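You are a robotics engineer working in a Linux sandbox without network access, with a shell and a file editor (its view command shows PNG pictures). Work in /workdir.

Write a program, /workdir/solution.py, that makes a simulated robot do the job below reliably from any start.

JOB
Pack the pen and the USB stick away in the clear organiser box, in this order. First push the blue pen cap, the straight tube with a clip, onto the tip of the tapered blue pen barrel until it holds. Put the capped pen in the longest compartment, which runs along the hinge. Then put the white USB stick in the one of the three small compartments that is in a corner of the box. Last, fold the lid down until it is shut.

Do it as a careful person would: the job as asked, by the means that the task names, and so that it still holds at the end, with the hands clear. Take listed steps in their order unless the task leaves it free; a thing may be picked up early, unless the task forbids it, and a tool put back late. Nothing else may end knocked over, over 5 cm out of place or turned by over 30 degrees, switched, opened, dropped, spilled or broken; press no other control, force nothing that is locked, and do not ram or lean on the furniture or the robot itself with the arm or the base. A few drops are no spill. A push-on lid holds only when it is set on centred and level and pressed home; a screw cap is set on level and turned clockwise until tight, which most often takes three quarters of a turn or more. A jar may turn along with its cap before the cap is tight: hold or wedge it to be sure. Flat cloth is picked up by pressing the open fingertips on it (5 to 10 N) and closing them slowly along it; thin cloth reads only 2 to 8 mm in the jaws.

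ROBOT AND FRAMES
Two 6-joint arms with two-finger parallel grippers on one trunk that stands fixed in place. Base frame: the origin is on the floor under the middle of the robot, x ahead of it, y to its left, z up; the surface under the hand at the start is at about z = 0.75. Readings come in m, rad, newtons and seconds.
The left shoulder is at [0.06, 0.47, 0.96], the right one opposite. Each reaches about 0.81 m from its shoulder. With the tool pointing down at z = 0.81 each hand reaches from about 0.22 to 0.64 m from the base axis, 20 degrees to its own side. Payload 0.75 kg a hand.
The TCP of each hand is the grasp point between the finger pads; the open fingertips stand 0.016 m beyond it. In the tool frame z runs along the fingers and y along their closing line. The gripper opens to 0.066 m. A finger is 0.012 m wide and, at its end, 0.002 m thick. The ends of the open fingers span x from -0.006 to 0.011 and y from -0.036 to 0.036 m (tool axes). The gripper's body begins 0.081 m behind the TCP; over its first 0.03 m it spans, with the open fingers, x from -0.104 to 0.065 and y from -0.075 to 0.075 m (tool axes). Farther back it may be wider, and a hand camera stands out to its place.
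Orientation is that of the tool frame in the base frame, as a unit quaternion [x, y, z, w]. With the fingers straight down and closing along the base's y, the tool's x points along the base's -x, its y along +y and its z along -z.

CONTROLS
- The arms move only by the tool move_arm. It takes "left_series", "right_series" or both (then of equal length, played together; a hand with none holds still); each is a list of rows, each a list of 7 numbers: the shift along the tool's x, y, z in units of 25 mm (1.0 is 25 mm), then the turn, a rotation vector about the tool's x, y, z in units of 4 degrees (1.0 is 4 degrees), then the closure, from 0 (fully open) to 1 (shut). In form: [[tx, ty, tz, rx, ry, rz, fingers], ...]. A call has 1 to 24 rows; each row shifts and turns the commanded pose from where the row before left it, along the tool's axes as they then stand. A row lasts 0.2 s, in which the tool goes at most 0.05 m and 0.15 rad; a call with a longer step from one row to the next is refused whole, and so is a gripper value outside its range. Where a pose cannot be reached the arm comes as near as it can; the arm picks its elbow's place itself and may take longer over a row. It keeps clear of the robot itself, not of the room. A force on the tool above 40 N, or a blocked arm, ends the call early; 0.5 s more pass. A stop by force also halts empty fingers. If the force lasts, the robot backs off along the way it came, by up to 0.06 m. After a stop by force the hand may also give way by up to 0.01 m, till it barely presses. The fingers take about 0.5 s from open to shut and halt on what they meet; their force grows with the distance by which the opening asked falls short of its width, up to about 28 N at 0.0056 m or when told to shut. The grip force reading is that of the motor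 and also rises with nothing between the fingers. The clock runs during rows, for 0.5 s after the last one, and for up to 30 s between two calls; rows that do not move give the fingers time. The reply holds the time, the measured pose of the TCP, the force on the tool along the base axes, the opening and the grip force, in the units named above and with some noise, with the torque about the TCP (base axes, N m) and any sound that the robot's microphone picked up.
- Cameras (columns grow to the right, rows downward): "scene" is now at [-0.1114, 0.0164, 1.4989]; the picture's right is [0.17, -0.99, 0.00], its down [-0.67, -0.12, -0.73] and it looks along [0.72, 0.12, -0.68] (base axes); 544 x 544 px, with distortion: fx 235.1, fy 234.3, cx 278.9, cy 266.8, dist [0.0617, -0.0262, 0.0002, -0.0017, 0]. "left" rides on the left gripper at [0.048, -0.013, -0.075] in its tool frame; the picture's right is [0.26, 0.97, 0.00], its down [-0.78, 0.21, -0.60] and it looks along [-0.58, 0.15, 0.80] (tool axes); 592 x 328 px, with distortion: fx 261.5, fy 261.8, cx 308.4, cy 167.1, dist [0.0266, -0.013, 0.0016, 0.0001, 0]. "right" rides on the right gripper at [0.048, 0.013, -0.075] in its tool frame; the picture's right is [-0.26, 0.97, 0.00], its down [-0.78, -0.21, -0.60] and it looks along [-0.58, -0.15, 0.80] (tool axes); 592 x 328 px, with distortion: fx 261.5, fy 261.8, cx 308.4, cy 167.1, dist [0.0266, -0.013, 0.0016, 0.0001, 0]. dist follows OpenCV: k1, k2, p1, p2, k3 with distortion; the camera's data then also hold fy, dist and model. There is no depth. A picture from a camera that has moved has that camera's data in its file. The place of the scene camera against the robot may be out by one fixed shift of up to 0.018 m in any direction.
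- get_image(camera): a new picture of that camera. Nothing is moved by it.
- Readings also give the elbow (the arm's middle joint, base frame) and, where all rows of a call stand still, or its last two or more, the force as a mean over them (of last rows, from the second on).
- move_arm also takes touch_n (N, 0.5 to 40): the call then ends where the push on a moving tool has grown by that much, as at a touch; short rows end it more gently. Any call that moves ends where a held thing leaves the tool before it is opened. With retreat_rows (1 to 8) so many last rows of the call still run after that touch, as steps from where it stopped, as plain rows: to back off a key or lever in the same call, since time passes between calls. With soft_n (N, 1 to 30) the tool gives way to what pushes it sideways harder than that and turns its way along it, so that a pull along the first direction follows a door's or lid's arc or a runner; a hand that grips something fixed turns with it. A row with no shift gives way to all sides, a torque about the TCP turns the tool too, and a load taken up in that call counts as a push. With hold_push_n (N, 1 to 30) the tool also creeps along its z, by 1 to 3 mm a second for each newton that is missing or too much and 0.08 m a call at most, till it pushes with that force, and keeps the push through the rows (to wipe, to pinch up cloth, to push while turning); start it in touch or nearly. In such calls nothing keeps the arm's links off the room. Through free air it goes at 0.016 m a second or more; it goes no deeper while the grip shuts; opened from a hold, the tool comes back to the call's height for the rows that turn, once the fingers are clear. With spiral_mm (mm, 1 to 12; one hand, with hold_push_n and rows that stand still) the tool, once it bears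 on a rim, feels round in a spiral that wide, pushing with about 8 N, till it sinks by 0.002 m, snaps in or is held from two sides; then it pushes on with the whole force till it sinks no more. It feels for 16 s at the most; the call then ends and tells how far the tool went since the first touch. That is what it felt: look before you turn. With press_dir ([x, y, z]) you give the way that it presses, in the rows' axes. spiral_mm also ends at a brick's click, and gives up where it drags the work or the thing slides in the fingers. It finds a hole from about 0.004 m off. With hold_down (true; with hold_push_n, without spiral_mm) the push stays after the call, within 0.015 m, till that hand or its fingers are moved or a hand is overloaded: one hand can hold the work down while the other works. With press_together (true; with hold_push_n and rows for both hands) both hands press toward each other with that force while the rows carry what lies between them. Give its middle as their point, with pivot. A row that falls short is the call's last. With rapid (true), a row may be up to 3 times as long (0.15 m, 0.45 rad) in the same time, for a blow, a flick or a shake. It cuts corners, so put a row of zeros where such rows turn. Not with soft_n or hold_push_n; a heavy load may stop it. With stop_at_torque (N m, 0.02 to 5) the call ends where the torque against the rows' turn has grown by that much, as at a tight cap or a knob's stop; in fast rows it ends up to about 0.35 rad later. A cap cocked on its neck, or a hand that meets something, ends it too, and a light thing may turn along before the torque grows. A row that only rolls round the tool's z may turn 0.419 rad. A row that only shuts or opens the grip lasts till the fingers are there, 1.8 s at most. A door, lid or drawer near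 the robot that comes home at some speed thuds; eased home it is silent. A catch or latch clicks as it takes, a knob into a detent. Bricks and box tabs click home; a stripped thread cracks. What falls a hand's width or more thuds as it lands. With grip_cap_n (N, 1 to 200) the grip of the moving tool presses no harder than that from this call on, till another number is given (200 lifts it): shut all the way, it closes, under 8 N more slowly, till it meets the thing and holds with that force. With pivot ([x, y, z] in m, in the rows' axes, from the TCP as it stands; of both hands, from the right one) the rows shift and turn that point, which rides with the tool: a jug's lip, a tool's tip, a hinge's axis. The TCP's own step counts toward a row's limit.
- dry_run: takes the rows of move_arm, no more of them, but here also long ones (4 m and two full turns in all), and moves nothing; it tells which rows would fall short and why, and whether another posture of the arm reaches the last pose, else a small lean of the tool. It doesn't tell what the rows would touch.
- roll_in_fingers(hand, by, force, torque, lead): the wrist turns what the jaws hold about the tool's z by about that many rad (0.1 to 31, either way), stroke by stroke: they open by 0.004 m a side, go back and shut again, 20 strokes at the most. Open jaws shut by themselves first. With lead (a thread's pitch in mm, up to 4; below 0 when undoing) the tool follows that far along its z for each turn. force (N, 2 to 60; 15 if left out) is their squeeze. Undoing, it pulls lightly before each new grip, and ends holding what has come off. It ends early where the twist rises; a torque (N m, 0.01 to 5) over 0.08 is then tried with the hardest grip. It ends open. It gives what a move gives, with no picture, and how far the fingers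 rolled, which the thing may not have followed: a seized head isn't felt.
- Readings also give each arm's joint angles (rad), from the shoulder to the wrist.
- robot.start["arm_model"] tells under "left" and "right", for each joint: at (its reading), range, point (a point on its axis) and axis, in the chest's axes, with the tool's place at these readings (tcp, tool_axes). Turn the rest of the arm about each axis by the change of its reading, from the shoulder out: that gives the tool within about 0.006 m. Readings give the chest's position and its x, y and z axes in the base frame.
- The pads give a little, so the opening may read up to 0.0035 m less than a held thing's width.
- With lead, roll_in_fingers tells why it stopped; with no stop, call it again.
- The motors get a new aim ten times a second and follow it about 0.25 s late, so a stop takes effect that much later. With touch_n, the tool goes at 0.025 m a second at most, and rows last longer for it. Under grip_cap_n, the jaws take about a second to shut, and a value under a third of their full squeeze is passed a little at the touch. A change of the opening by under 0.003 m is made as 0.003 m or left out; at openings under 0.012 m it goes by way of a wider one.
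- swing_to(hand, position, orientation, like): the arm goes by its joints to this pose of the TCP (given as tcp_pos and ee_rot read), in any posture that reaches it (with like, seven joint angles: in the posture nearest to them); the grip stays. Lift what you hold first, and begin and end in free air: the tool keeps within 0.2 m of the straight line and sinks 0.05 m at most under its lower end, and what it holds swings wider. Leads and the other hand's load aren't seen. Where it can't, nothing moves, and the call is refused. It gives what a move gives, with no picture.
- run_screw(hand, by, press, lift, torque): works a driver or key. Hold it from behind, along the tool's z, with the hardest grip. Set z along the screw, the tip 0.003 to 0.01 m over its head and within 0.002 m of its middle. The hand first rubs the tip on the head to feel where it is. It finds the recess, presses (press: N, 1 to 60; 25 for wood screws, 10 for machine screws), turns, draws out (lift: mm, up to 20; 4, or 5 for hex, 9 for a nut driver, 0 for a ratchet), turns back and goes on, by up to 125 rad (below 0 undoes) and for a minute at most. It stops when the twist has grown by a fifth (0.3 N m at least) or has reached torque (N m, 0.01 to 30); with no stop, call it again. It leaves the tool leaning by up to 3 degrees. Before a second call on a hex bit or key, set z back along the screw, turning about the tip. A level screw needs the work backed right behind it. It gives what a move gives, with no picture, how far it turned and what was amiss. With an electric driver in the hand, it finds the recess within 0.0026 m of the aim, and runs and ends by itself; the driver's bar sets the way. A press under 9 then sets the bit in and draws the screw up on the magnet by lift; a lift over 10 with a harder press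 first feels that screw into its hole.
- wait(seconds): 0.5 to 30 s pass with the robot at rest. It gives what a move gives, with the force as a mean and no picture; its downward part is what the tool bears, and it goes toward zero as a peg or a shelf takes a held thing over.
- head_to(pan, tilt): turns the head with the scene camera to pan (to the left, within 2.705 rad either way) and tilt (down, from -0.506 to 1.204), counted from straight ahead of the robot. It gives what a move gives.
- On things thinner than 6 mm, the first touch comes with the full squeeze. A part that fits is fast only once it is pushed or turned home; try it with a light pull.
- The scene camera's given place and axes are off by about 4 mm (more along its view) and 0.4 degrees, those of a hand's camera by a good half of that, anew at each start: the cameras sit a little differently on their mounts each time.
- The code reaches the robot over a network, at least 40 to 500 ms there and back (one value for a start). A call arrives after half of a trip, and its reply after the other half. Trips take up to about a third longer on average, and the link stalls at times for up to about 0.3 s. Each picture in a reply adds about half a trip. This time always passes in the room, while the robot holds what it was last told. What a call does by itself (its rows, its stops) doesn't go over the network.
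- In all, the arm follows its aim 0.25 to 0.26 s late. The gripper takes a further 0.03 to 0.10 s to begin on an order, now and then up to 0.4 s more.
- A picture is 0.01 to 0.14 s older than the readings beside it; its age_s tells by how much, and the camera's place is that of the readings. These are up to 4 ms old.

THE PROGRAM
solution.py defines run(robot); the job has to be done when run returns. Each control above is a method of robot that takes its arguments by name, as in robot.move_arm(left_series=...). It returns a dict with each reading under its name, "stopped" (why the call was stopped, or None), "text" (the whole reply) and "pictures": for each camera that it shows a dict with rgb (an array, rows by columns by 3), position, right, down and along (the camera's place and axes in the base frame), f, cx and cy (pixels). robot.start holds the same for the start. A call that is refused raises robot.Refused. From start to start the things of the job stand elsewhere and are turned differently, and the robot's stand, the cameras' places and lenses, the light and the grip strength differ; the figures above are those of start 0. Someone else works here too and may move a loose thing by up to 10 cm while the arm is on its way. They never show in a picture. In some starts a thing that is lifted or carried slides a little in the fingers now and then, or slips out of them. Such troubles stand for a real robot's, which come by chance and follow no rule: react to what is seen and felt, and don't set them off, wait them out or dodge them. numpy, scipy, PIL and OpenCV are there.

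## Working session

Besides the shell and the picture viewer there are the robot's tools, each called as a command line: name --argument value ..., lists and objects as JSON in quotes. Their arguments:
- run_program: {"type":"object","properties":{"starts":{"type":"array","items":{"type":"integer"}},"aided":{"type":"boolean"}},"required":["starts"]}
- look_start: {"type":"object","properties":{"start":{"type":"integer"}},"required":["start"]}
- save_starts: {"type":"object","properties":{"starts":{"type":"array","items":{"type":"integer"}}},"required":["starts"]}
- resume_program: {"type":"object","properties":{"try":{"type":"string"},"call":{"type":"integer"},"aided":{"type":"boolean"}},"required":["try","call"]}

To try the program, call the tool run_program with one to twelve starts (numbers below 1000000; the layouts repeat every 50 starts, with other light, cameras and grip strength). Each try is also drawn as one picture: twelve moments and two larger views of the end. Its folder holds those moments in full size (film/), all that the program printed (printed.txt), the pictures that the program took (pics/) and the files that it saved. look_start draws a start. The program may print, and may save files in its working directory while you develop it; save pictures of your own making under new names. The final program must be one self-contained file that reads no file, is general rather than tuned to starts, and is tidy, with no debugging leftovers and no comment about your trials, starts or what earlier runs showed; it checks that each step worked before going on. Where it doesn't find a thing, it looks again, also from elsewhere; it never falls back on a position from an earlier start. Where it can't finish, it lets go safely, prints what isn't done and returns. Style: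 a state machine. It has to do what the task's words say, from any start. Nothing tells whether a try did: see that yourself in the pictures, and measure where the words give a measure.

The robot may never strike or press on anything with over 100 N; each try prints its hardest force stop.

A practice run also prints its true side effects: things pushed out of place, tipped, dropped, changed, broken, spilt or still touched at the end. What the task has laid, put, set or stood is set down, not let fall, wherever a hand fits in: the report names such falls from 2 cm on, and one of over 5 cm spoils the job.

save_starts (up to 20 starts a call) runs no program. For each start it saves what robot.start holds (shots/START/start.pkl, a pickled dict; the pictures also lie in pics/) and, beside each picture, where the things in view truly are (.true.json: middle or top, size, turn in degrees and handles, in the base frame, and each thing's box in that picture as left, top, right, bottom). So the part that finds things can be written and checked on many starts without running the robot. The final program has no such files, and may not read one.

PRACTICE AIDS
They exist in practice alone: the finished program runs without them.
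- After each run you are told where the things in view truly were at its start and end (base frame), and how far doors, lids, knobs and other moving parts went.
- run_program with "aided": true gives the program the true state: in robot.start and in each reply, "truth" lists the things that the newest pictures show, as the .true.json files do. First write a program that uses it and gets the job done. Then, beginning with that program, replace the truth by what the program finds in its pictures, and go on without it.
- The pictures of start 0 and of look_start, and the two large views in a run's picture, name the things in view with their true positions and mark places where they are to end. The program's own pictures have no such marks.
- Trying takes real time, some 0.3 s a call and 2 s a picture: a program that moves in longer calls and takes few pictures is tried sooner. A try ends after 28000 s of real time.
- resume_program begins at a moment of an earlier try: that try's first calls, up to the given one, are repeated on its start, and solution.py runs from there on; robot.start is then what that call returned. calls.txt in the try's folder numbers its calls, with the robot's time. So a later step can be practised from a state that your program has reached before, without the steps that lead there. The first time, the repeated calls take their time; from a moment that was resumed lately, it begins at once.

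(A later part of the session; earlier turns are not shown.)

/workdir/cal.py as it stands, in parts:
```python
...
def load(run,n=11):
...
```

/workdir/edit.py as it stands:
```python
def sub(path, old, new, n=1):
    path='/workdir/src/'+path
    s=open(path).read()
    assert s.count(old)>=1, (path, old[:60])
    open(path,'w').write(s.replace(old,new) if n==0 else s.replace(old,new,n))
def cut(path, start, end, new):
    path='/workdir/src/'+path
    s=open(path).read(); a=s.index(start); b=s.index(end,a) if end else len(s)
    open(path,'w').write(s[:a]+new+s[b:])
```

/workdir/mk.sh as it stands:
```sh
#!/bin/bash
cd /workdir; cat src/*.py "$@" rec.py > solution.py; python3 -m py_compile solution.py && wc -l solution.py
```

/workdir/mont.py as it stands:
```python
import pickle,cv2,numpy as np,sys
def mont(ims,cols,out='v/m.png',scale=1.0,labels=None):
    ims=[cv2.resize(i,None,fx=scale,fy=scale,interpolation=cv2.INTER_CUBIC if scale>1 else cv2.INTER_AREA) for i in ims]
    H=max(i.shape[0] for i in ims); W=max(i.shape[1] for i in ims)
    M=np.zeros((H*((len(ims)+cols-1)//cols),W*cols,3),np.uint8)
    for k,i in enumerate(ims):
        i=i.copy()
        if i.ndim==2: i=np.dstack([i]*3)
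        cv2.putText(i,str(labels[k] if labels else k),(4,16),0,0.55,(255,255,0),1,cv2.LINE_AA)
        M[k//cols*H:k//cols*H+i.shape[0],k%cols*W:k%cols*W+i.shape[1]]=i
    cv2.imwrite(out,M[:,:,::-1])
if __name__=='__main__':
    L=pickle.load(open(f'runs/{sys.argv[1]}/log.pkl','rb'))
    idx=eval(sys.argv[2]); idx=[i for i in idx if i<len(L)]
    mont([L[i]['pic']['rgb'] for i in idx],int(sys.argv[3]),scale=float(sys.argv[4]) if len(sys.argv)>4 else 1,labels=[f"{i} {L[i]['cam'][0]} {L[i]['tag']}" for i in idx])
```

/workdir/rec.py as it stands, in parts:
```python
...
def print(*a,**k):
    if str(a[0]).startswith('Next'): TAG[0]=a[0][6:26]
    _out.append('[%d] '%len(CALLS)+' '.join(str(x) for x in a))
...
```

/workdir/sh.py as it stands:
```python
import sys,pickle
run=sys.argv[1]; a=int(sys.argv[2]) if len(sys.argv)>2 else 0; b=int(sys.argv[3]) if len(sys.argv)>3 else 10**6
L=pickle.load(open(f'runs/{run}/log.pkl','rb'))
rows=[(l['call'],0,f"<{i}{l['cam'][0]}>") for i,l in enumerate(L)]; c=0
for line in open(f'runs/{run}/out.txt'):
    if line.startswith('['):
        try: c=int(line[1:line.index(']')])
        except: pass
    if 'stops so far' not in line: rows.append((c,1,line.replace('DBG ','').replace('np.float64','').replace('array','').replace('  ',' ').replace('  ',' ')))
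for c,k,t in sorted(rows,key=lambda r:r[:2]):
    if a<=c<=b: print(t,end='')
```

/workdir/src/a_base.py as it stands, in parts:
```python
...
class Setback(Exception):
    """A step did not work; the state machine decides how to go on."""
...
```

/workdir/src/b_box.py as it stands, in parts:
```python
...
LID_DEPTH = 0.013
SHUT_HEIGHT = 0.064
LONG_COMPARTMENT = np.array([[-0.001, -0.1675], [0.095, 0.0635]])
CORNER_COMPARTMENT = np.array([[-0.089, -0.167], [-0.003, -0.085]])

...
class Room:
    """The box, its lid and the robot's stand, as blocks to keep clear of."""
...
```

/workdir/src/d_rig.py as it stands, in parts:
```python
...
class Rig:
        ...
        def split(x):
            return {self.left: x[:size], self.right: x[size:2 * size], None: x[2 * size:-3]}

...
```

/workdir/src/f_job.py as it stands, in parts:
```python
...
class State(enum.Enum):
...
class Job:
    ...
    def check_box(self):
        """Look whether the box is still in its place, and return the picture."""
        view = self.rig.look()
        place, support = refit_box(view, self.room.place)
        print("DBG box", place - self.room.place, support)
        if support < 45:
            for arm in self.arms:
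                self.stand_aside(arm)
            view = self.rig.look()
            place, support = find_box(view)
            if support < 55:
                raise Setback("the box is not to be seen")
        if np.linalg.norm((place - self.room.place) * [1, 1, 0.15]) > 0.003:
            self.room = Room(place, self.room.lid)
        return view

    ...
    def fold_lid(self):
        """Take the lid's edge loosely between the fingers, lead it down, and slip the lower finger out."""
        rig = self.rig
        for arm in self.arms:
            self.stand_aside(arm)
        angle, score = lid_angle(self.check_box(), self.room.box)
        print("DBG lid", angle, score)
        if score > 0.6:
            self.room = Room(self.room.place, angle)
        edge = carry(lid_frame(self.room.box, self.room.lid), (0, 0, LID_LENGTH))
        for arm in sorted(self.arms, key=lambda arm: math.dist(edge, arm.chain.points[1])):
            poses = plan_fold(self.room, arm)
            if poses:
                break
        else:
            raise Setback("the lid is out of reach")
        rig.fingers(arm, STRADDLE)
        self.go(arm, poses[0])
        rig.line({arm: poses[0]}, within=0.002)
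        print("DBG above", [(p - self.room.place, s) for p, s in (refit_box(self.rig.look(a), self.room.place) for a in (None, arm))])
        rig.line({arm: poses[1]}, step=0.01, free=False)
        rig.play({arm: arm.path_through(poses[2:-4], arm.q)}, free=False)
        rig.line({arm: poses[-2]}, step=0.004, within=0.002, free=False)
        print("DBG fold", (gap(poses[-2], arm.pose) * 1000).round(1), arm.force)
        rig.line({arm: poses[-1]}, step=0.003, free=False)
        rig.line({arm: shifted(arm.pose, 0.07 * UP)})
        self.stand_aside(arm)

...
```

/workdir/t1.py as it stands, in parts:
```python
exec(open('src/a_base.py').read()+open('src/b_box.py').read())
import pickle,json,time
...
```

```bash
cd /workdir; python3 sh.py 015_start3 | cut -c1-200; for r in 4 5; do python3 sh.py 015_start$r | grep -E "touch|fit|bring|above|lid|fold|down|again|Setb" | cut -c1-180; done
```

```text
[0] Next: measure the box.
<0s><1l><2l><3l><4l><5l><6r><7r><8r><9r><10r>[27] cal [ 0.4603 0.0665 -0.0071] [94, 135, 121, 173, 126, 166, 134, 104, 130, 104, 167]
[27] cal [ 0.4604 0.0669 -0.007 ] [95, 136, 175, 131, 166, 135, 104, 131, 104, 169]
[27] cal [ 0.4604 0.0669 -0.0071] [96, 136, 174, 131, 166, 135, 104, 131, 104, 169]
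[27] lid (88, (0.9069888383217607))
[27] Next: pick up the cap.
<11s>[28] box [0.0001 0.0003 0.004 ] 92
[28] hints [(([0.271, 0.147]), 0.6), (([0.547, 0.544]), 0.8), (([ 0.301, -0.003]), 0.8), (([0.619, 0.529]), 4.0)]
<12l>[30] patch [0.2978 0.0007 0.757 ] 0.054 0.0079 2.22
[30] patch [0.2671 0.1496 0.757 ] 0.0492 0.0126 0.27
[30] lying [0.2639 0.1496 0.7568] -0.43130896732493496
<13l>[32] again [[-0.0032 0.0003]
 [ 0.0204 -0.1463]] [0.3, 3.53]
[37] touch [-0.2 -1.1 0.7 -2. 1.6 -6.5] [ 8.6 -14.2 -4.5]
[38] on [ 0.4 -0.2 0.3 1.2 -4.3 3.4]
[39] opening 0.0131 32.6
<14l>[41] Next: pick up the barrel.
<15s>[43] box [-0.0004 0.  0.0017] 94
[43] hints [(([ 0.301, -0.003]), 0.6), (([ 0.535, -0.544]), 3.0), (([ 0.608, -0.547]), 3.1), (([0.208, 0.266]), 3.5), (([0.434, 0.54 ]), 4.1)]
<16r>[45] patch [ 0.2978 -0.0022 0.757 ] 0.0532 0.0098 0.27
[45] lying [ 0.2914 -0.0022 0.756 ] 179.5589356213904
<17r>[47] again [[-0.0011 0.0004]] [0.23]
[54] touch [ 0. -0.4 -0.9 -1.3 -3.1 2.6] [-2.3 -6.4 5.8]
[55] on [-0.1 -0.4 0.1 -1.1 3.1 4.7]
[56] opening 0.0109 33.1
<18r>[58] Next: push the cap onto the barrel.
[58] mouth 0.265 0.04 0.835
[65] bring 0.024 0.026 [0.0266 0.0242]
<19l><20r>[67] fit [ -1.5 0.3 -0.2 0.5 0.4 -0.7 0.5 1.7 -19.2 -9. -0.7 -1.4 0.5] [50, 63, 29, 41] [0.0259 0.0243]
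[68] bring -0.013 0.026 [-0.0101 0.0275]
[69] bring -0.013 0.0 [-0.0119 0.0011]
[75] bring -0.004 0.0 [-0.0031 0.003 ]
[76] bring 0.003 0.0 [0.0019 0.0004]
[77] bring 0.014 0.0 [0.014 0.0008]
<21l><22r>[79] fit [ -0.4 0.3 0.7 -23.2 -4.8 0.4 0. -1. 19.5 2. -0.4 -0.9 -0.9] [53, 66, 25, 23] [0.0142 0.0002]
[80] bring 0.024 0.0 [0.0236 0.0014]
[81] press 6 [0.0257 0.0007] [-8.1 6.7 -3.7] [ 8. 10.8 -8.3]
[82] press 8 [0.0258 0.0017] [-5.7 3.1 2.7] [ 16.6 10.2 -10.2]
[83] press 10 [0.0257 0.0015] [-12.5 5.7 -1.9] [ 15.4 11.2 -12.2]
[84] press 12 [0.0257 0.0015] [-9.9 2. 0.8] [ 16.7 6.5 -10. ]
[85] press 14 [0.0257 0.0018] [-10.4 2. 0.2] [ 7.9 -5.2 -0.4]
[86] TEXT heard: snap
[86] press 16 [0.0268 0.0014] [-13.3 0.7 0.2] [11.9 -0.5 -1.9]
[87] plans [(14.760196178664657), (12.105238424598022)]
[89] Next: put the pen in the long compartment.
<23s>[91] box [-0.0011 0.0001 0.0002] 90
[91] stow right 12.103441939026492 0.006353342128046069
<24s><25r>[95] above [(([ 0.0007, -0.0004, 0.0011]), 102), (([-0.0006, 0.0004, 0.0029]), 24)]
[98] down [ 0.3 -0.5 -1.3 2.1 2.1 -4.6] [ 0.5 -0.4 -6.5]
<26r>[105] patch [ 0.5382 -0.0266 0.757 ] 0.0978 0.0123 0.24
[105] Next: pick up the USB stick.
<27s>[107] box [-0.0005 0.0002 0.0019] 95
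[107] hints [(([ 0.35 , -0.156]), 0.7), (([0.502, 0.54 ]), 1.8), (([0.59, 0.54]), 2.2)]
<28r>[109] patch [ 0.4301 -0.045 0.757 ] 0.0263 0.0168 4.28
[109] patch [ 0.3436 -0.1536 0.757 ] 0.0498 0.0221 0.21
[109] lying [ 0.3479 -0.1511 0.7555] 31.113342286776838
<29r>[111] again [[-0.0019 0.0002]] [0.18]
[119] touch [-0.8 1.3 1.5 3.5 -0.3 -4. ] [-10.5 -15.1 11.2]
[120] on [-0.3 -0.6 0. -1.9 4.6 -2.1]
[121] opening 0.0227 33.3
<30r>[123] Next: put the USB stick in the corner compartment.
<31s>[124] box [-0.0009 0.0002 0.0032] 105
[124] stow right 19.094583793824448 0.0048630891950350455
<32s><33r>[129] above [(([0. , 0.0003, 0.005 ]), 104), (([-0.0009, -0.0001, -0.0005]), 25)]
[133] down [-0.2 0.8 0.8 1.9 1.3 -3.6] [-5.6 -5.9 3.2]
<34r>[138] patch [ 0.4149 -0.0633 0.757 ] 0.0452 0.0205 1.02
<35r>[140] patch [ 0.5377 -0.0944 0.757 ] 0.0349 0.0157 3.02
[140] patch [ 0.4152 -0.0616 0.757 ] 0.048 0.0205 0.58
[140] Next: fold the lid down.
<36s>[142] box [0.0002 0.0014 0.0246] 93
[142] lid 88 0.8506398285205109
<37s><38l>[150] above [(([ 0.0005, -0.0003, -0.0087]), 93), (([-0.0004, -0.0019, -0.0231]), 39)]
[155] fold [ 0.2 0.6 -0.8 -1. 1.8 1.9] [ -2.1 2.4 -10.6]
[156] TEXT heard: thud
[158] Next: make sure that the lid is shut.
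<39s>[159] box [ 0.0023 -0.0016 -0.0084] 55
[159] lid 70 0.14375088738644776
[169] on lid [-0.6 -1. 1.4 -6.5 1.1 -2.2] [-14.2 15.9 13.9]
[171] Done: the capped pen and the USB stick are in their compartments and the lid is shut.
[27] lid (88, (0.6605577765803525))
<13l>[32] again [[-0.0032 -0.0004]
[37] touch [ 1. -0.6 0.7 -2.6 -4. 0.5] [ 5.1 -6.9 -1.3]
<17r>[48] again [[-0.0021 -0.0006]] [0.1]
[53] touch [ 1.3 0.9 0. -1. -3.2 2.8] [3.8 8.7 3.5]
[64] bring 0.024 0.026 [0.0262 0.027 ]
<19l><20r>[66] fit [-0.1 0.2 0.2 31.7 6.6 -1.9 0.3 1.6 -3. -9.5 -1.1 -3.6 0.1] [52, 66, 30, 41] [0.026 0.0274]
[67] bring -0.013 0.026 [-0.0114 0.0234]
[68] bring -0.013 0.0 [-0.0135 0.002 ]
[71] bring -0.004 0.0 [-0.0034 0.0014]
[74] bring 0.003 0.0 [0.0032 0.0022]
[75] bring 0.014 0.0 [0.0131 0.0011]
<21l><22r>[77] fit [ -0.2 0.1 0.4 -11.4 -0.5 0.3 0.1 -0.8 17.8 7.8 -0.8 -1.9 -0.8] [48, 61, 24, 16] [0.0138 0.0015]
[78] bring 0.024 0.0 [0.0228 0.0014]
<24s><25l>[93] above [(([-0.0016, -0.0007, 0.0123]), 104), (([-0.0011, -0.0026, 0.0098]), 7)]
[100] down [-0.8 -0.3 -0.1 6.4 2.8 -7.2] [-13. 11.8 4.8]
<29r>[112] again [[0.0006 0.0007]] [0.1]
[121] touch [ 0.6 0.1 0.7 1.1 -2.5 2.5] [-6.2 -7.1 9.3]
<32s><33r>[129] above [(([-0.0011, -0.0007, 0.0118]), 112), (([-0.0021, -0.001 , 0.0163]), 82)]
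[136] down [ 1. -0.4 -2.9 1.2 -0.6 -3.5] [21.6 27.7 -7.1]
[141] Next: fold the lid down.
[143] lid 87 0.6217570288919727
<36s><37l>[148] above [(([-0.0008, -0.0002, -0.0021]), 121), (([-0.0017, -0.0004, -0.0034]), 31)]
[152] fold [ 0.1 -1.5 1.2 -4.9 -2.7 -2. ] [-3.1 4.2 4.3]
[155] Next: make sure that the lid is shut.
[156] lid 104 0.12351075983799174
[163] on lid [ 0.2 1.4 2. 2.4 -3.4 0.5] [ 2.6 -0.8 22. ]
[165] Done: the capped pen and the USB stick are in their compartments and the lid is shut.
[27] lid (86, (0.8485833112481708))
<13l>[32] again [[-0.0032 0.0008]
[37] touch [-1. 2.2 -1.4 1.5 3. -1.8] [ 8.8 -11.7 -7.3]
<17r>[49] again [[-0.0029 -0.0009]] [0.32]
[55] touch [-1. -2.7 -3.4 -8.4 4.5 -0.1] [10.3 21.1 -6.5]
[66] bring 0.024 0.026 [0.0251 0.0262]
<19l><20r>[68] fit [-1.5 0.3 0.2 -9.1 5.4 -2.2 0.3 0.2 10.4 -5.9 -1.1 -3. -1.2] [48, 76, 28, 39] [0.0224 0.0301]
[69] bring -0.013 0.026 [-0.0103 0.0295]
[70] bring -0.013 0.0 [-0.0132 0.0008]
[74] bring -0.004 0.0 [-0.005 0.0003]
[77] bring 0.003 0.0 [0.0025 0.0026]
[78] bring 0.014 0.0 [0.0126 0.0009]
<21l><22r>[80] fit [-0. 0.1 0. -8.3 -3.2 0.9 0.2 -1.8 33.8 -1.2 0.9 -0.5 -3.3] [49, 70, 23, 14] [0.0121 0.0003]
[81] bring 0.024 0.0 [0.0237 0.001 ]
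<24s><25l>[95] above [(([ 0.0003, -0.0001, -0.0025]), 140), (([ 0.0005, -0.0001, -0.0036]), 31)]
[100] down [ 0.3 0.3 -0.9 3.1 -4.2 -2.8] [ 9.1 -11.4 -6.5]
<29r>[112] again [[ 0.0007 -0.0016]] [0.12]
[117] touch [-0.4 -2. 2.1 -3.3 3.9 -7.4] [-9.9 -9.1 21.9]
<32s><33r>[127] above [(([-0.0002, -0.0004, -0.0068]), 147), (([-0.0001, -0.0013, -0.003 ]), 79)]
[131] down [-0.5 -1.5 -2.9 -6.8 4.5 -2.9] [ 2.8 3.2 -3. ]
[136] Next: fold the lid down.
[138] lid 87 0.8391618369849457
<36s><37l>[146] above [(([ 0.0007, -0.0001, 0.0007]), 144), (([ 0.0006, -0.0002, 0.0001]), 71)]
[151] fold [ 0.8 -2.8 1.6 -8.8 4.8 -0. ] [ 2. -0.3 4.5]
[154] Next: make sure that the lid is shut.
[155] lid 103 0.12377581122965478
[161] on lid [ 0. 0.3 0.8 -3.6 -1.6 -0.9] [-3.5 4.8 18.3]
[163] Done: the capped pen and the USB stick are in their compartments and the lid is shut.
```

```bash
cd /workdir; python3 - <<'E'
from edit import *
F='f_job.py'
sub(F,'[1, 1, 0.15]) > 0.003','[1, 1, 0.12]) > 0.005')
sub(F,'''        if score > 0.6:
            self.room = Room(self.room.place, angle)
''','''        if score > UPRIGHT:
            self.room = Room(self.room.place, angle)
''')
sub(F,'''        print("DBG lid", angle, score)
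        plans =''','''        print("DBG lid", angle, score)
        if score > UPRIGHT:
            self.done.discard(State.FOLD_LID)
            raise Setback("the lid still stands")
        plans =''')
sub('b_box.py','SHUT_HEIGHT = 0.064\n','SHUT_HEIGHT = 0.064\nUPRIGHT = 0.4  # the share of its outline that must show for the lid to count as standing\n')
E
./mk.sh
```

```text
1577 solution.py
```

run_program --starts '[6,7,8,9,10,11,12,13,14,15,16,17]' --aided true

```text
start 6: the program ran to its end; ended at 383 s after 249 calls; force stops 0; side effects: none; picture: runs/016_start6/film.png
truly, at the start (base frame, m): pen barrel middle [0.34, 0.0, 0.756], turned -90.0 degrees; organiser's long back compartment top [0.554, 0.018, 0.752], turned -90.0 degrees; wide USB stick middle [0.319, -0.062, 0.755], turned 74.0 degrees; organiser's right small compartment top [0.461, -0.056, 0.752], turned -90.0 degrees; organiser lid middle [0.614, 0.07, 0.904], turned to 86.0 degrees (shut 0.0, open 191.0); organiser latch middle [0.593, 0.07, 1.01], turned to 26.0 degrees (shut 0.0, open 80.0); pen cap middle [0.309, 0.15, 0.758], turned -90.0 degrees; organiser box middle [0.507, 0.07, 0.777], turned -90.0 degrees
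truly, at the end (base frame, m): pen barrel middle [0.578, 0.039, 0.759], turned -1.0 degrees; organiser's long back compartment top [0.555, 0.018, 0.752], turned -90.0 degrees; wide USB stick middle [0.468, -0.062, 0.757], turned 89.0 degrees; organiser's right small compartment top [0.461, -0.057, 0.752], turned -90.0 degrees; organiser lid middle [0.51, 0.069, 0.813], turned to -0.0 degrees (shut 0.0, open 191.0); organiser latch middle [0.403, 0.069, 0.8], turned to 26.0 degrees (shut 0.0, open 80.0); organiser box middle [0.508, 0.069, 0.777], turned -90.0 degrees
truly, parts that move: organiser lid turns from 0 (shut) to 191 (open) degrees: 86 at the start, -0 to 86 on the way, -0 at the end; organiser latch turns from 0 (shut) to 80 (open) degrees: 26 at the start, 26 to 26 on the way, 26 at the end; power key slides from 0 (shut) to 1 (open) mm: -0 at the start, -0 to -0 on the way, -0 at the end; minus key slides from 0 (shut) to 1 (open) mm: -0 at the start, -0 to -0 on the way, -0 at the end; plus key slides from 0 (shut) to 1 (open) mm: -0 at the start, -0 to -0 on the way, -0 at the end; mode key slides from 0 (shut) to 1 (open) mm: -0 at the start, -0 to -0 on the way, -0 at the end; fan key slides from 0 (shut) to 1 (open) mm: -0 at the start, -0 to -0 on the way, -0 at the end; sleep key slides from 0 (shut) to 1 (open) mm: -0 at the start, -0 to -0 on the way, -0 at the end
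[91] TEXT heard: snap
[143] Setback: the USB stick is not in its compartment.
[158] Setback: the USB stick lies where the fingers can't get at it.
[173] Setback: the USB stick lies where the fingers can't get at it.
[188] Setback: the USB stick lies where the fingers can't get at it.
[206] Setback: the USB stick lies where the fingers can't get at it.
[239] TEXT heard: thud
[249] Done: the capped pen and the USB stick are in their compartments and the lid is shut.

start 7: the program ran to its end; ended at 288 s after 180 calls; force stops 0; side effects: none; picture: runs/016_start7/film.png
truly, at the start (base frame, m): pen barrel middle [0.29, -0.05, 0.756], turned -90.0 degrees; organiser's long back compartment top [0.504, -0.032, 0.752], turned -90.0 degrees; wide USB stick middle [0.359, -0.362, 0.755], turned -154.0 degrees; organiser's right small compartment top [0.411, -0.106, 0.752], turned -90.0 degrees; organiser lid middle [0.564, 0.02, 0.904], turned to 86.0 degrees (shut 0.0, open 191.0); organiser latch middle [0.543, 0.02, 1.01], turned to 26.0 degrees (shut 0.0, open 80.0); pen cap middle [0.259, 0.1, 0.758], turned -90.0 degrees; organiser box middle [0.457, 0.02, 0.777], turned -90.0 degrees
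truly, at the end (base frame, m): pen barrel middle [0.534, -0.09, 0.759], turned 178.0 degrees; organiser's long back compartment top [0.504, -0.031, 0.752], turned -90.0 degrees; wide USB stick middle [0.416, -0.114, 0.757], turned -86.0 degrees; organiser's right small compartment top [0.41, -0.106, 0.752], turned -90.0 degrees; organiser lid middle [0.459, 0.02, 0.813], turned to -0.0 degrees (shut 0.0, open 191.0); organiser latch middle [0.352, 0.02, 0.8], turned to 26.0 degrees (shut 0.0, open 80.0); organiser box middle [0.457, 0.02, 0.777], turned -90.0 degrees
truly, parts that move: organiser lid turns from 0 (shut) to 191 (open) degrees: 86 at the start, -0 to 86 on the way, -0 at the end; organiser latch turns from 0 (shut) to 80 (open) degrees: 26 at the start, 26 to 26 on the way, 26 at the end
[89] TEXT heard: snap
[115] Setback: a straight move is out of reach.
[167] TEXT heard: thud
[180] Done: the capped pen and the USB stick are in their compartments and the lid is shut.

start 8: the program ran to its end; ended at 253 s after 166 calls; force stops 0; side effects: none; picture: runs/016_start8/film.png
truly, at the start (base frame, m): pen barrel middle [0.34, -0.05, 0.756], turned -90.0 degrees; organiser's long back compartment top [0.554, -0.032, 0.752], turned -90.0 degrees; wide USB stick middle [0.261, -0.222, 0.755], turned -25.0 degrees; organiser's right small compartment top [0.461, -0.106, 0.752], turned -90.0 degrees; organiser lid middle [0.614, 0.02, 0.904], turned to 86.0 degrees (shut 0.0, open 191.0); organiser latch middle [0.593, 0.02, 1.01], turned to 26.0 degrees (shut 0.0, open 80.0); pen cap middle [0.309, 0.1, 0.758], turned -90.0 degrees; organiser box middle [0.507, 0.02, 0.777], turned -90.0 degrees
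truly, at the end (base frame, m): organiser's long back compartment top [0.554, -0.032, 0.752], turned -90.0 degrees; wide USB stick middle [0.46, -0.111, 0.757], turned -88.0 degrees; organiser's right small compartment top [0.46, -0.106, 0.752], turned -90.0 degrees; organiser lid middle [0.509, 0.02, 0.813], turned to -0.0 degrees (shut 0.0, open 191.0); organiser latch middle [0.402, 0.02, 0.8], turned to 26.0 degrees (shut 0.0, open 80.0)
truly, parts that move: organiser lid turns from 0 (shut) to 191 (open) degrees: 86 at the start, -0 to 86 on the way, -0 at the end; organiser latch turns from 0 (shut) to 80 (open) degrees: 26 at the start, 26 to 26 on the way, 26 at the end
[86] TEXT heard: snap
[153] TEXT heard: thud
[166] Done: the capped pen and the USB stick are in their compartments and the lid is shut.

start 9: the program ran to its end; ended at 236 s after 161 calls; force stops 0; side effects: none; picture: runs/016_start9/film.png
truly, at the start (base frame, m): pen barrel middle [0.29, 0.0, 0.756], turned -90.0 degrees; organiser's long back compartment top [0.504, 0.018, 0.752], turned -90.0 degrees; wide USB stick middle [0.355, -0.152, 0.755], turned -98.0 degrees; organiser's right small compartment top [0.411, -0.056, 0.752], turned -90.0 degrees; organiser lid middle [0.564, 0.07, 0.904], turned to 86.0 degrees (shut 0.0, open 191.0); organiser latch middle [0.543, 0.07, 1.01], turned to 26.0 degrees (shut 0.0, open 80.0); pen cap middle [0.259, 0.15, 0.758], turned -90.0 degrees; organiser box middle [0.457, 0.07, 0.777], turned -90.0 degrees
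truly, at the end (base frame, m): pen barrel middle [0.539, -0.041, 0.759], turned -178.0 degrees; organiser's long back compartment top [0.505, 0.018, 0.752], turned -90.0 degrees; wide USB stick middle [0.413, -0.063, 0.757], turned -90.0 degrees; organiser's right small compartment top [0.411, -0.057, 0.752], turned -90.0 degrees; organiser lid middle [0.46, 0.069, 0.813], turned to -0.0 degrees (shut 0.0, open 191.0); organiser latch middle [0.353, 0.069, 0.8], turned to 26.0 degrees (shut 0.0, open 80.0); organiser box middle [0.457, 0.069, 0.777], turned -90.0 degrees
truly, parts that move: organiser lid turns from 0 (shut) to 191 (open) degrees: 86 at the start, -0 to 86 on the way, -0 at the end; organiser latch turns from 0 (shut) to 80 (open) degrees: 26 at the start, 26 to 26 on the way, 26 at the end
[83] TEXT heard: snap
[150] TEXT heard: thud
[161] Done: the capped pen and the USB stick are in their compartments and the lid is shut.

start 10: the program ran to its end; ended at 237 s after 170 calls; force stops 0; side effects: none; picture: runs/016_start10/film.png
truly, at the start (base frame, m): pen barrel middle [0.29, 0.05, 0.756], turned -90.0 degrees; organiser's long back compartment top [0.504, 0.068, 0.752], turned -90.0 degrees; wide USB stick middle [0.396, -0.145, 0.755], turned -52.0 degrees; organiser's right small compartment top [0.411, -0.006, 0.752], turned -90.0 degrees; organiser lid middle [0.564, 0.12, 0.904], turned to 86.0 degrees (shut 0.0, open 191.0); organiser latch middle [0.543, 0.12, 1.01], turned to 26.0 degrees (shut 0.0, open 80.0); pen cap middle [0.259, 0.2, 0.758], turned -90.0 degrees; organiser box middle [0.457, 0.12, 0.777], turned -90.0 degrees
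truly, at the end (base frame, m): pen barrel middle [0.544, 0.128, 0.759], turned 180.0 degrees; organiser's long back compartment top [0.504, 0.068, 0.752], turned -90.0 degrees; wide USB stick middle [0.414, -0.01, 0.757], turned -90.0 degrees; organiser's right small compartment top [0.41, -0.006, 0.752], turned -90.0 degrees; organiser lid middle [0.459, 0.12, 0.813], turned to -0.0 degrees (shut 0.0, open 191.0); organiser latch middle [0.353, 0.12, 0.8], turned to 26.0 degrees (shut 0.0, open 80.0); organiser box middle [0.457, 0.12, 0.777], turned -90.0 degrees
truly, parts that move: organiser lid turns from 0 (shut) to 191 (open) degrees: 86 at the start, -0 to 86 on the way, -0 at the end; organiser latch turns from 0 (shut) to 80 (open) degrees: 26 at the start, 26 to 26 on the way, 26 at the end
[93] TEXT heard: snap
[154] TEXT heard: thud
[158] Setback: the box is not to be seen.
[170] Done: the capped pen and the USB stick are in their compartments and the lid is shut.

start 11: the program ran to its end; ended at 232 s after 170 calls; force stops 0; side effects: none; picture: runs/016_start11/film.png
truly, at the start (base frame, m): pen barrel middle [0.34, -0.05, 0.756], turned -90.0 degrees; wide USB stick middle [0.265, -0.187, 0.755], turned -121.0 degrees; organiser's right small compartment top [0.461, -0.106, 0.752], turned -90.0 degrees; organiser lid middle [0.614, 0.02, 0.904], turned to 86.0 degrees (shut 0.0, open 191.0); organiser latch middle [0.593, 0.02, 1.01], turned to 26.0 degrees (shut 0.0, open 80.0); pen cap middle [0.309, 0.1, 0.758], turned -90.0 degrees; organiser box middle [0.507, 0.02, 0.777], turned -90.0 degrees
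truly, at the end (base frame, m): pen barrel middle [0.574, -0.09, 0.759], turned 177.0 degrees; organiser's long back compartment top [0.554, -0.032, 0.752], turned -90.0 degrees; wide USB stick middle [0.463, -0.11, 0.757], turned -90.0 degrees; organiser's right small compartment top [0.46, -0.106, 0.752], turned -90.0 degrees; organiser lid middle [0.51, 0.02, 0.813], turned to -0.0 degrees (shut 0.0, open 191.0); organiser latch middle [0.403, 0.02, 0.8], turned to 26.0 degrees (shut 0.0, open 80.0)
truly, parts that move: organiser lid turns from 0 (shut) to 191 (open) degrees: 86 at the start, -0 to 86 on the way, -0 at the end; organiser latch turns from 0 (shut) to 80 (open) degrees: 26 at the start, 26 to 26 on the way, 26 at the end
[89] TEXT heard: snap
[155] TEXT heard: thud
[170] Done: the capped pen and the USB stick are in their compartments and the lid is shut.

start 12: the program ran to its end; ended at 306 s after 162 calls; force stops 0; side effects: none; picture: runs/016_start12/film.png
truly, at the start (base frame, m): pen barrel middle [0.29, 0.05, 0.756], turned -90.0 degrees; organiser's long back compartment top [0.504, 0.068, 0.752], turned -90.0 degrees; wide USB stick middle [0.323, -0.197, 0.755], turned 154.0 degrees; organiser's right small compartment top [0.411, -0.006, 0.752], turned -90.0 degrees; organiser lid middle [0.564, 0.12, 0.904], turned to 86.0 degrees (shut 0.0, open 191.0); organiser latch middle [0.543, 0.12, 1.01], turned to 26.0 degrees (shut 0.0, open 80.0); pen cap middle [0.259, 0.2, 0.758], turned -90.0 degrees; organiser box middle [0.457, 0.12, 0.777], turned -90.0 degrees
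truly, at the end (base frame, m): pen barrel middle [0.536, 0.127, 0.759], turned -175.0 degrees; wide USB stick middle [0.417, -0.01, 0.757], turned 89.0 degrees; organiser's right small compartment top [0.411, -0.007, 0.752], turned -90.0 degrees; organiser lid middle [0.46, 0.12, 0.813], turned to -0.0 degrees (shut 0.0, open 191.0); organiser latch middle [0.353, 0.12, 0.8], turned to 26.0 degrees (shut 0.0, open 80.0); organiser box middle [0.457, 0.12, 0.777], turned -90.0 degrees
truly, parts that move: organiser lid turns from 0 (shut) to 191 (open) degrees: 86 at the start, -0 to 86 on the way, -0 at the end; organiser latch turns from 0 (shut) to 80 (open) degrees: 26 at the start, 26 to 26 on the way, 26 at the end
[85] TEXT heard: snap
[151] TEXT heard: thud
[162] Done: the capped pen and the USB stick are in their compartments and the lid is shut.

start 13: the program ran to its end; ended at 252 s after 163 calls; force stops 0; side effects: none; picture: runs/016_start13/film.png
truly, at the start (base frame, m): pen barrel middle [0.29, -0.05, 0.756], turned -90.0 degrees; organiser's long back compartment top [0.504, -0.032, 0.752], turned -90.0 degrees; wide USB stick middle [0.355, -0.309, 0.755], turned -40.0 degrees; organiser's right small compartment top [0.411, -0.106, 0.752], turned -90.0 degrees; organiser lid middle [0.564, 0.02, 0.904], turned to 86.0 degrees (shut 0.0, open 191.0); organiser latch middle [0.543, 0.02, 1.01], turned to 26.0 degrees (shut 0.0, open 80.0); pen cap middle [0.259, 0.1, 0.758], turned -90.0 degrees; organiser box middle [0.457, 0.02, 0.777], turned -90.0 degrees
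truly, at the end (base frame, m): pen barrel middle [0.531, -0.093, 0.759], turned -179.0 degrees; organiser's long back compartment top [0.504, -0.032, 0.752], turned -90.0 degrees; wide USB stick middle [0.412, -0.114, 0.757], turned -90.0 degrees; organiser's right small compartment top [0.41, -0.106, 0.752], turned -90.0 degrees; organiser lid middle [0.459, 0.02, 0.813], turned to -0.0 degrees (shut 0.0, open 191.0); organiser latch middle [0.352, 0.02, 0.8], turned to 26.0 degrees (shut 0.0, open 80.0); organiser box middle [0.457, 0.02, 0.777], turned -90.0 degrees
truly, parts that move: organiser lid turns from 0 (shut) to 191 (open) degrees: 86 at the start, -0 to 86 on the way, -0 at the end; organiser latch turns from 0 (shut) to 80 (open) degrees: 26 at the start, 26 to 26 on the way, 26 at the end
[79] TEXT heard: snap
[105] Setback: the USB stick is no longer where it was.
[151] TEXT heard: thud
[163] Done: the capped pen and the USB stick are in their compartments and the lid is shut.

start 14: the program ran to its end; ended at 255 s after 156 calls; force stops 0; side effects: none; picture: runs/016_start14/film.png
truly, at the start (base frame, m): pen barrel middle [0.29, -0.05, 0.756], turned -90.0 degrees; organiser's long back compartment top [0.504, -0.032, 0.752], turned -90.0 degrees; wide USB stick middle [0.314, -0.094, 0.755], turned 174.0 degrees; organiser's right small compartment top [0.411, -0.106, 0.752], turned -90.0 degrees; organiser lid middle [0.564, 0.02, 0.904], turned to 86.0 degrees (shut 0.0, open 191.0); organiser latch middle [0.543, 0.02, 1.01], turned to 26.0 degrees (shut 0.0, open 80.0); pen cap middle [0.259, 0.1, 0.758], turned -90.0 degrees; organiser box middle [0.457, 0.02, 0.777], turned -90.0 degrees
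truly, at the end (base frame, m): pen barrel middle [0.537, -0.091, 0.759], turned 179.0 degrees; organiser's long back compartment top [0.504, -0.031, 0.752], turned -90.0 degrees; wide USB stick middle [0.411, -0.11, 0.757], turned 89.0 degrees; organiser's right small compartment top [0.41, -0.106, 0.752], turned -90.0 degrees; organiser lid middle [0.459, 0.02, 0.813], turned to -0.0 degrees (shut 0.0, open 191.0); organiser latch middle [0.352, 0.02, 0.8], turned to 26.0 degrees (shut 0.0, open 80.0); organiser box middle [0.457, 0.02, 0.777], turned -90.0 degrees
truly, parts that move: organiser lid turns from 0 (shut) to 191 (open) degrees: 86 at the start, -0 to 86 on the way, -0 at the end; organiser latch turns from 0 (shut) to 80 (open) degrees: 26 at the start, 26 to 26 on the way, 26 at the end
[83] TEXT heard: snap
[144] TEXT heard: thud
[156] Done: the capped pen and the USB stick are in their compartments and the lid is shut.

start 15: the program ran to its end; ended at 244 s after 178 calls; force stops 0; side effects: none; picture: runs/016_start15/film.png
truly, at the start (base frame, m): pen barrel middle [0.34, -0.05, 0.756], turned -90.0 degrees; organiser's long back compartment top [0.554, -0.032, 0.752], turned -90.0 degrees; wide USB stick middle [0.346, -0.129, 0.755], turned -99.0 degrees; organiser's right small compartment top [0.461, -0.106, 0.752], turned -90.0 degrees; organiser lid middle [0.614, 0.02, 0.904], turned to 86.0 degrees (shut 0.0, open 191.0); organiser latch middle [0.593, 0.02, 1.01], turned to 26.0 degrees (shut 0.0, open 80.0); pen cap middle [0.309, 0.1, 0.758], turned -90.0 degrees; organiser box middle [0.507, 0.02, 0.777], turned -90.0 degrees
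truly, at the end (base frame, m): pen barrel middle [0.587, -0.091, 0.759], turned 177.0 degrees; organiser's long back compartment top [0.555, -0.032, 0.752], turned -90.0 degrees; wide USB stick middle [0.464, -0.109, 0.757], turned -90.0 degrees; organiser's right small compartment top [0.461, -0.106, 0.752], turned -90.0 degrees; organiser lid middle [0.51, 0.02, 0.813], turned to -0.0 degrees (shut 0.0, open 191.0); organiser latch middle [0.403, 0.02, 0.8], turned to 26.0 degrees (shut 0.0, open 80.0)
truly, parts that move: organiser lid turns from 0 (shut) to 191 (open) degrees: 86 at the start, -0 to 86 on the way, -0 at the end; organiser latch turns from 0 (shut) to 80 (open) degrees: 26 at the start, 26 to 26 on the way, 26 at the end
[82] TEXT heard: snap
[152] TEXT heard: thud
[156] Setback: the box is not to be seen.
[159] Setback: the box is not to be seen.
[162] Setback: the box is not to be seen.
[165] Setback: the box is not to be seen.
[168] Setback: the box is not to be seen.
[171] Setback: the box is not to be seen.
[174] Setback: the box is not to be seen.
[177] Setback: the box is not to be seen.
[178] Not done: make sure that the lid is shut.

start 16: the program ran to its end; ended at 518 s after 335 calls; force stops 0; side effects: none; picture: runs/016_start16/film.png
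truly, at the start (base frame, m): pen barrel middle [0.34, 0.0, 0.756], turned -90.0 degrees; organiser's long back compartment top [0.554, 0.018, 0.752], turned -90.0 degrees; wide USB stick middle [0.47, -0.269, 0.755], turned 66.0 degrees; organiser's right small compartment top [0.461, -0.056, 0.752], turned -90.0 degrees; organiser lid middle [0.614, 0.07, 0.904], turned to 86.0 degrees (shut 0.0, open 191.0); organiser latch middle [0.593, 0.07, 1.01], turned to 26.0 degrees (shut 0.0, open 80.0); pen cap middle [0.309, 0.15, 0.758], turned -90.0 degrees; organiser box middle [0.507, 0.07, 0.777], turned -90.0 degrees
truly, at the end (base frame, m): pen barrel middle [0.559, 0.039, 0.759], turned -179.0 degrees; organiser's long back compartment top [0.52, 0.012, 0.752], turned -89.0 degrees; wide USB stick middle [0.431, -0.063, 0.757], turned 91.0 degrees; organiser's right small compartment top [0.427, -0.063, 0.752], turned -89.0 degrees; organiser lid middle [0.672, 0.066, 0.772], turned to 191.8 degrees (shut 0.0, open 191.0); organiser box middle [0.472, 0.064, 0.777], turned -89.0 degrees
truly, parts that move: organiser lid turns from 0 (shut) to 191 (open) degrees: 86 at the start, 86 to 191.8 on the way, 191.8 at the end; organiser latch turns from 0 (shut) to 80 (open) degrees: 26 at the start, 26 to 26.7 on the way, 26.7 at the end
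[88] TEXT heard: snap
[164] Setback: the lid is not shut.
[189] Setback: the lid is not shut.
[222] Setback: the lid is not shut.
[249] Setback: the lid is not shut.
[279] Setback: the lid is not shut.
[308] Setback: the lid is not shut.
[335] Done: the capped pen and the USB stick are in their compartments and the lid is shut.

start 17: the program ran to its end; ended at 281 s after 172 calls; force stops 0; side effects: none; picture: runs/016_start17/film.png
truly, at the start (base frame, m): pen barrel middle [0.29, 0.05, 0.756], turned -90.0 degrees; organiser's long back compartment top [0.504, 0.068, 0.752], turned -90.0 degrees; wide USB stick middle [0.456, -0.202, 0.755], turned -28.0 degrees; organiser's right small compartment top [0.411, -0.006, 0.752], turned -90.0 degrees; organiser lid middle [0.564, 0.12, 0.904], turned to 86.0 degrees (shut 0.0, open 191.0); organiser latch middle [0.543, 0.12, 1.01], turned to 26.0 degrees (shut 0.0, open 80.0); pen cap middle [0.259, 0.2, 0.758], turned -90.0 degrees; organiser box middle [0.457, 0.12, 0.777], turned -90.0 degrees
truly, at the end (base frame, m): pen barrel middle [0.537, 0.124, 0.759], turned -176.0 degrees; organiser's long back compartment top [0.506, 0.066, 0.752], turned -90.0 degrees; wide USB stick middle [0.419, -0.01, 0.757], turned -88.0 degrees; organiser's right small compartment top [0.412, -0.008, 0.752], turned -90.0 degrees; organiser lid middle [0.462, 0.118, 0.813], turned to -0.0 degrees (shut 0.0, open 191.0); organiser latch middle [0.355, 0.119, 0.8], turned to 26.0 degrees (shut 0.0, open 80.0); organiser box middle [0.459, 0.118, 0.777], turned -90.0 degrees
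truly, parts that move: organiser lid turns from 0 (shut) to 191 (open) degrees: 86 at the start, -0 to 86 on the way, -0 at the end; organiser latch turns from 0 (shut) to 80 (open) degrees: 26 at the start, 26 to 26 on the way, 26 at the end
[88] TEXT heard: snap
[157] TEXT heard: thud
[172] Done: the capped pen and the USB stick are in their compartments and the lid is shut.
```

```bash
cd /workdir; python3 sh.py 016_start16 0 30 | cut -c1-200;  python3 sh.py 016_start16 88 190 | cut -c1-200; python3 sh.py 016_start16 305 340 | cut -c1-200; python3 - <<'E'
import pickle
L=pickle.load(open('runs/016_start16/log.pkl','rb'))
for i,l in enumerate(L[:45]):
    t=l['truth']
    if t and l['cam']=='scene': print(i,l['call'],[(o.get('name','')[:14],o.get('middle'),o.get('turned_to',o.get('turn'))) for o in t if 'lid' in str(o.get('name')) or 'box' in str(o.get('name'))])
print(L[0]['truth'][4])
E
```

```text
[0] Next: measure the box.
<0s><1l><2l><3l><4l><5l><6r><7r><8r><9r><10r>[27] cal [0.5126 0.0715 0.0053] [85, 147, 141, 141, 119, 166, 147, 132, 117, 157]
[27] cal [0.5124 0.0715 0.0047] [84, 146, 142, 145, 119, 169, 147, 140, 140, 118, 158]
[27] cal [0.5124 0.0714 0.0047] [85, 146, 141, 145, 119, 167, 147, 140, 140, 120, 157]
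[27] lid (88, (0.744894345394216))
[27] Next: pick up the cap.
<11s>[28] box [ 0.0008 -0.0001 0.0025] 89
[28] hints [(([0.324, 0.152]), 0.1), (([0.355, 0.002]), 0.6), (([ 0.544, -0.52 ]), 2.0), (([0.612, 0.539]), 8.2)]
<12l>[30] patch [0.3509 0.0043 0.757 ] 0.0529 0.004 3.56
[30] patch [0.3187 0.1504 0.757 ] 0.0486 0.0129 0.12
[30] lying [0.3155 0.1504 0.7568] 0.29783600821734557
[88] TEXT heard: snap
[88] press 16 [0.0271 0.0015] [-8.9 -3.5 1.9] [14.8 -2.3 -1.4]
[89] plans [(21.694167762118354), (25.628064100551654)]
[91] Next: put the pen in the long compartment.
<23s>[93] box [ 0.0021 -0.0004 -0.0028] 74
[93] stow left 21.696206113869017 0.005174900604766205
<24s><25l>[97] above [(([ 0.0007, -0.0005, -0.0037]), 84), (([ 0. , -0.0001, 0.001 ]), 43)]
[102] down [-5.5 3.4 -8.1 16.3 20.5 -5.5] [ 18.9 -18.2 -6. ]
<26l>[107] patch [0.5645 0.0539 0.757 ] 0.0973 0.013 0.52
[107] Next: pick up the USB stick.
<27s>[109] box [-0.011 -0.0057 0.0127] 38
<28s>[110] hints [(([ 0.481, -0.275]), 0.3)]
<29r>[113] patch [ 0.4756 -0.272 0.757 ] 0.0489 0.0217 0.35
[113] lying [ 0.4776 -0.2674 0.7555] 66.73805023582685
<30r>[116] again [[-0.0015 -0.0005]] [0.3]
[122] touch [ 0.5 0.1 -0.7 -1. -1.4 1.6] [-0.2 -0.2 8.7]
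[123] on [ 0.5 0.2 -0.2 -0.9 -1.4 1.6]
[124] opening 0.0229 32.8
<31r>[126] Next: put the USB stick in the corner compartment.
<32s>[127] box [-0.0005 0.  0.002 ] 105
[127] stow right 17.905627171501536 0.0048630891950350455
<33s><34r>[130] above [(([-0.0009, 0.0001, 0.0046]), 118), (([ 0.0007, -0.001 , -0.0002]), 31)]
[134] down [-0.4 -0.7 -0.9 -3.4 -0.8 0.7] [-8.4 -9.6 3.4]
<35r>[139] patch [ 0.5589 -0.0509 0.757 ] 0.0276 0.0197 3.93
[139] patch [ 0.437 -0.0681 0.757 ] 0.0488 0.0213 0.38
[139] Next: fold the lid down.
<36s>[141] box [0.0003 0.0002 0.0051] 106
[141] lid 73 0.2991611973337371
<37s><38l>[148] above [(([-0.0001, 0.0001, 0.0052]), 102), (([ 0.0001, -0.0005, 0.0023]), 63)]
[152] fold [-1.3 -0.5 -1.1 -2.3 4.3 4.3] [-6.3 8.3 3.7]
[155] Next: make sure that the lid is shut.
<39s>[156] box [-0.0003 -0.0002 0.0029] 106
[156] lid 73 0.29049513995058873
[162] on lid [-1.6 -0.2 -8.3 8.1 5.8 2.1] [-3.1 3.7 3.8]
[164] Setback: the lid is not shut.
[165] Next: fold the lid down.
<40s>[166] box [0.0002 0.0006 0.0084] 100
[166] lid 73 0.2979367958207523
<41s><42l>[172] above [(([-0.0002, -0. , 0.0071]), 107), (([-0.0003, -0.0005, -0.0055]), 49)]
[176] fold [ 0.6 0.3 0.1 -1.7 6.1 6.2] [-0.4 -0.6 3.2]
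[179] Next: make sure that the lid is shut.
<43s>[180] box [0.0001 0.0002 0.0081] 103
[180] lid 73 0.290464875764625
[187] on lid [-1.8 3.1 -7.6 14.9 13. -4.1] [ 6.2 -6.9 2.4]
[189] Setback: the lid is not shut.
[190] Next: fold the lid down.
[306] on lid [-1.7 1.5 -8.2 8.4 7.6 6.1] [ 10.4 -10.8 0. ]
[308] Setback: the lid is not shut.
[309] Next: fold the lid down.
<60s>[310] box [0.0004 0.0001 0.0059] 104
[310] lid 73 0.30097607077572575
<61s><62l>[317] above [(([-0.0001, -0. , 0.005 ]), 106), (([-0.0001, -0.0002, -0.0017]), 59)]
[322] fold [-0.5 2.5 2.5 -4.8 10.6 9.4] [-4.7 10.6 4.6]
[325] Next: make sure that the lid is shut.
<63s>[326] box [-0.0001 0.0001 0.0047] 108
[326] lid 73 0.3095533496608457
[333] on lid [-0.5 1.1 -2.9 4.1 6.1 2.1] [-14. 14.6 0.2]
[335] Done: the capped pen and the USB stick are in their compartments and the lid is shut.
0 5 [('organiser lid', None, None), ('organiser box', None, None)]
11 28 [('organiser lid', None, None), ('organiser box', None, None)]
15 45 [('organiser lid', None, None), ('organiser box', None, None)]
23 93 [('organiser lid', None, None), ('organiser box', None, None)]
24 96 [('organiser lid', None, None), ('organiser box', None, None)]
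27 109 [('organiser lid', None, None), ('organiser box', None, None)]
28 110 [('organiser lid', None, None), ('organiser box', None, None)]
32 127 [('organiser lid', None, None), ('organiser box', None, None)]
33 129 [('organiser lid', None, None), ('organiser box', None, None)]
36 141 [('organiser lid', None, None), ('organiser box', None, None)]
37 147 [('organiser lid', None, None), ('organiser box', None, None)]
39 156 [('organiser lid', None, None), ('organiser box', None, None)]
40 166 [('organiser lid', None, None), ('organiser box', None, None)]
41 171 [('organiser lid', None, None), ('organiser box', None, None)]
43 180 [('organiser lid', None, None), ('organiser box', None, None)]
44 191 [('organiser lid', None, None), ('organiser box', None, None)]
{'name': 'organiser lid', 'centre': [0.614, 0.07, 0.904], 'handles': [[0.599, 0.036, 1.004]], 'moves': 'turns', 'axis': [0.0, 1.0, 0.0], 'pivot': [0.611, 0.07, 0.803], 'now': 86.0, 'shut_open': [0.0, 191.0]}
```

```bash
cd /workdir; cat > tr.py <<'E'
import pickle,sys
L=pickle.load(open(f'runs/{sys.argv[1]}/log.pkl','rb')); last={}
for i,l in enumerate(L):
    out=[]
    for o in l['truth'] or []:
        n=o['name']
        if n in('organiser lid','organiser box','pen cap','pen barrel','wide USB stick'):
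            v=(o.get('centre') if n!='organiser lid' else None,o.get('now',o.get('turn_deg',o.get('turn'))))
            if last.get(n)!=v: out.append((n.split()[-1],*v)); last[n]=v
    if out: print(i,l['cam'][0],l['call'],out)
E
python3 tr.py 016_start16 | head -40; python3 - <<'E'
import pickle,numpy as np
s,C=pickle.load(open('runs/016_start16/calls.pkl','rb'))
for i in range(93,106):
    n,k,r=C[i]; print(i+1,n,len(k.get('left_series',[])),r.get('left_tcp_pos'),r.get('left_ft_force'),r.get('left_joint angles'))
E
python3 mont.py 016_start16 "[23,24,27,25,26]" 3
```

```text
0 s 5 [('barrel', [0.34, 0.0, 0.756], None), ('stick', [0.47, -0.269, 0.755], None), ('lid', None, 86.0), ('cap', [0.309, 0.15, 0.758], None), ('box', [0.507, 0.07, 0.777], None)]
14 l 43 [('cap', [0.308, 0.151, 0.787], None)]
15 s 45 [('cap', [0.253, 0.296, 0.801], None)]
16 r 47 [('cap', [0.252, 0.297, 0.801], None)]
18 r 61 [('barrel', [0.341, 0.003, 0.787], None)]
19 l 66 [('barrel', [0.291, 0.014, 0.814], None), ('cap', [0.242, 0.038, 0.82], None)]
21 l 80 [('barrel', [0.3, 0.037, 0.821], None), ('cap', [0.243, 0.036, 0.821], None)]
23 s 93 [('barrel', [0.287, 0.036, 0.821], None), ('cap', [0.244, 0.036, 0.821], None)]
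24 s 96 [('barrel', [0.539, 0.041, 0.838], None), ('cap', [0.538, 0.085, 0.839], None)]
26 l 107 [('barrel', [0.559, 0.039, 0.759], None), ('lid', None, 191.8), ('cap', [0.559, 0.082, 0.759], None), ('box', [0.472, 0.064, 0.777], None)]
31 r 126 [('stick', [0.469, -0.27, 0.785], None)]
33 s 129 [('stick', [0.425, -0.064, 0.835], None)]
35 r 139 [('stick', [0.431, -0.063, 0.757], None)]
94 move_arm 24 [0.3808, 0.0526, 0.8575] [-11.3, 13.9, 0.6] [0.901, 0.524, 0.0, 1.543, 0.058, 0.764, 0.066]
95 move_arm 23 [0.5341, 0.0857, 0.8465] [-16.2, 17.7, 0.8] [0.791, 0.812, 0.0, 1.101, -0.433, 0.92, 2.522]
96 get_image 0 None None None
97 get_image 0 None None None
98 move_arm 1 [0.5347, 0.085, 0.8471] [-9.8, 9.7, -2.9] [0.791, 0.812, 0.0, 1.096, -0.431, 0.922, 2.515]
99 move_arm 1 [0.5352, 0.0858, 0.8487] [10.5, -10.4, -4.5] [0.791, 0.812, 0.0, 1.093, -0.433, 0.929, 2.515]
100 move_arm 13 [0.5698, 0.0848, 0.7791] [-20.3, 17.4, 4.9] [0.747, 1.031, 0.0, 0.906, -0.429, 0.885, 2.487]
101 move_arm 1 [0.5707, 0.0837, 0.7792] [0.3, -0.2, -1.1] [0.745, 1.031, 0.0, 0.902, -0.421, 0.88, 2.482]
102 move_arm 1 [0.5662, 0.0881, 0.7718] [18.9, -18.2, -6.0] [0.745, 1.031, 0.0, 0.927, -0.422, 0.878, 2.475]
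103 move_arm 2 [0.5669, 0.0892, 0.7738] [10.4, -8.9, -4.6] [0.745, 1.026, 0.0, 0.929, -0.428, 0.88, 2.48]
104 move_arm 11 [0.5321, 0.0887, 0.8371] [17.5, -17.2, -6.2] [0.791, 0.822, 0.0, 1.108, -0.435, 0.923, 2.515]
105 move_arm 2 [0.5313, 0.0894, 0.8377] [11.5, -11.2, -5.1] [0.791, 0.819, 0.0, 1.114, -0.435, 0.923, 2.515]
106 move_arm 8 [0.5299, 0.095, 0.854] [16.1, -12.6, -4.6] [0.648, 0.623, 0.0, 1.501, 0.222, 0.365, 2.417]
```

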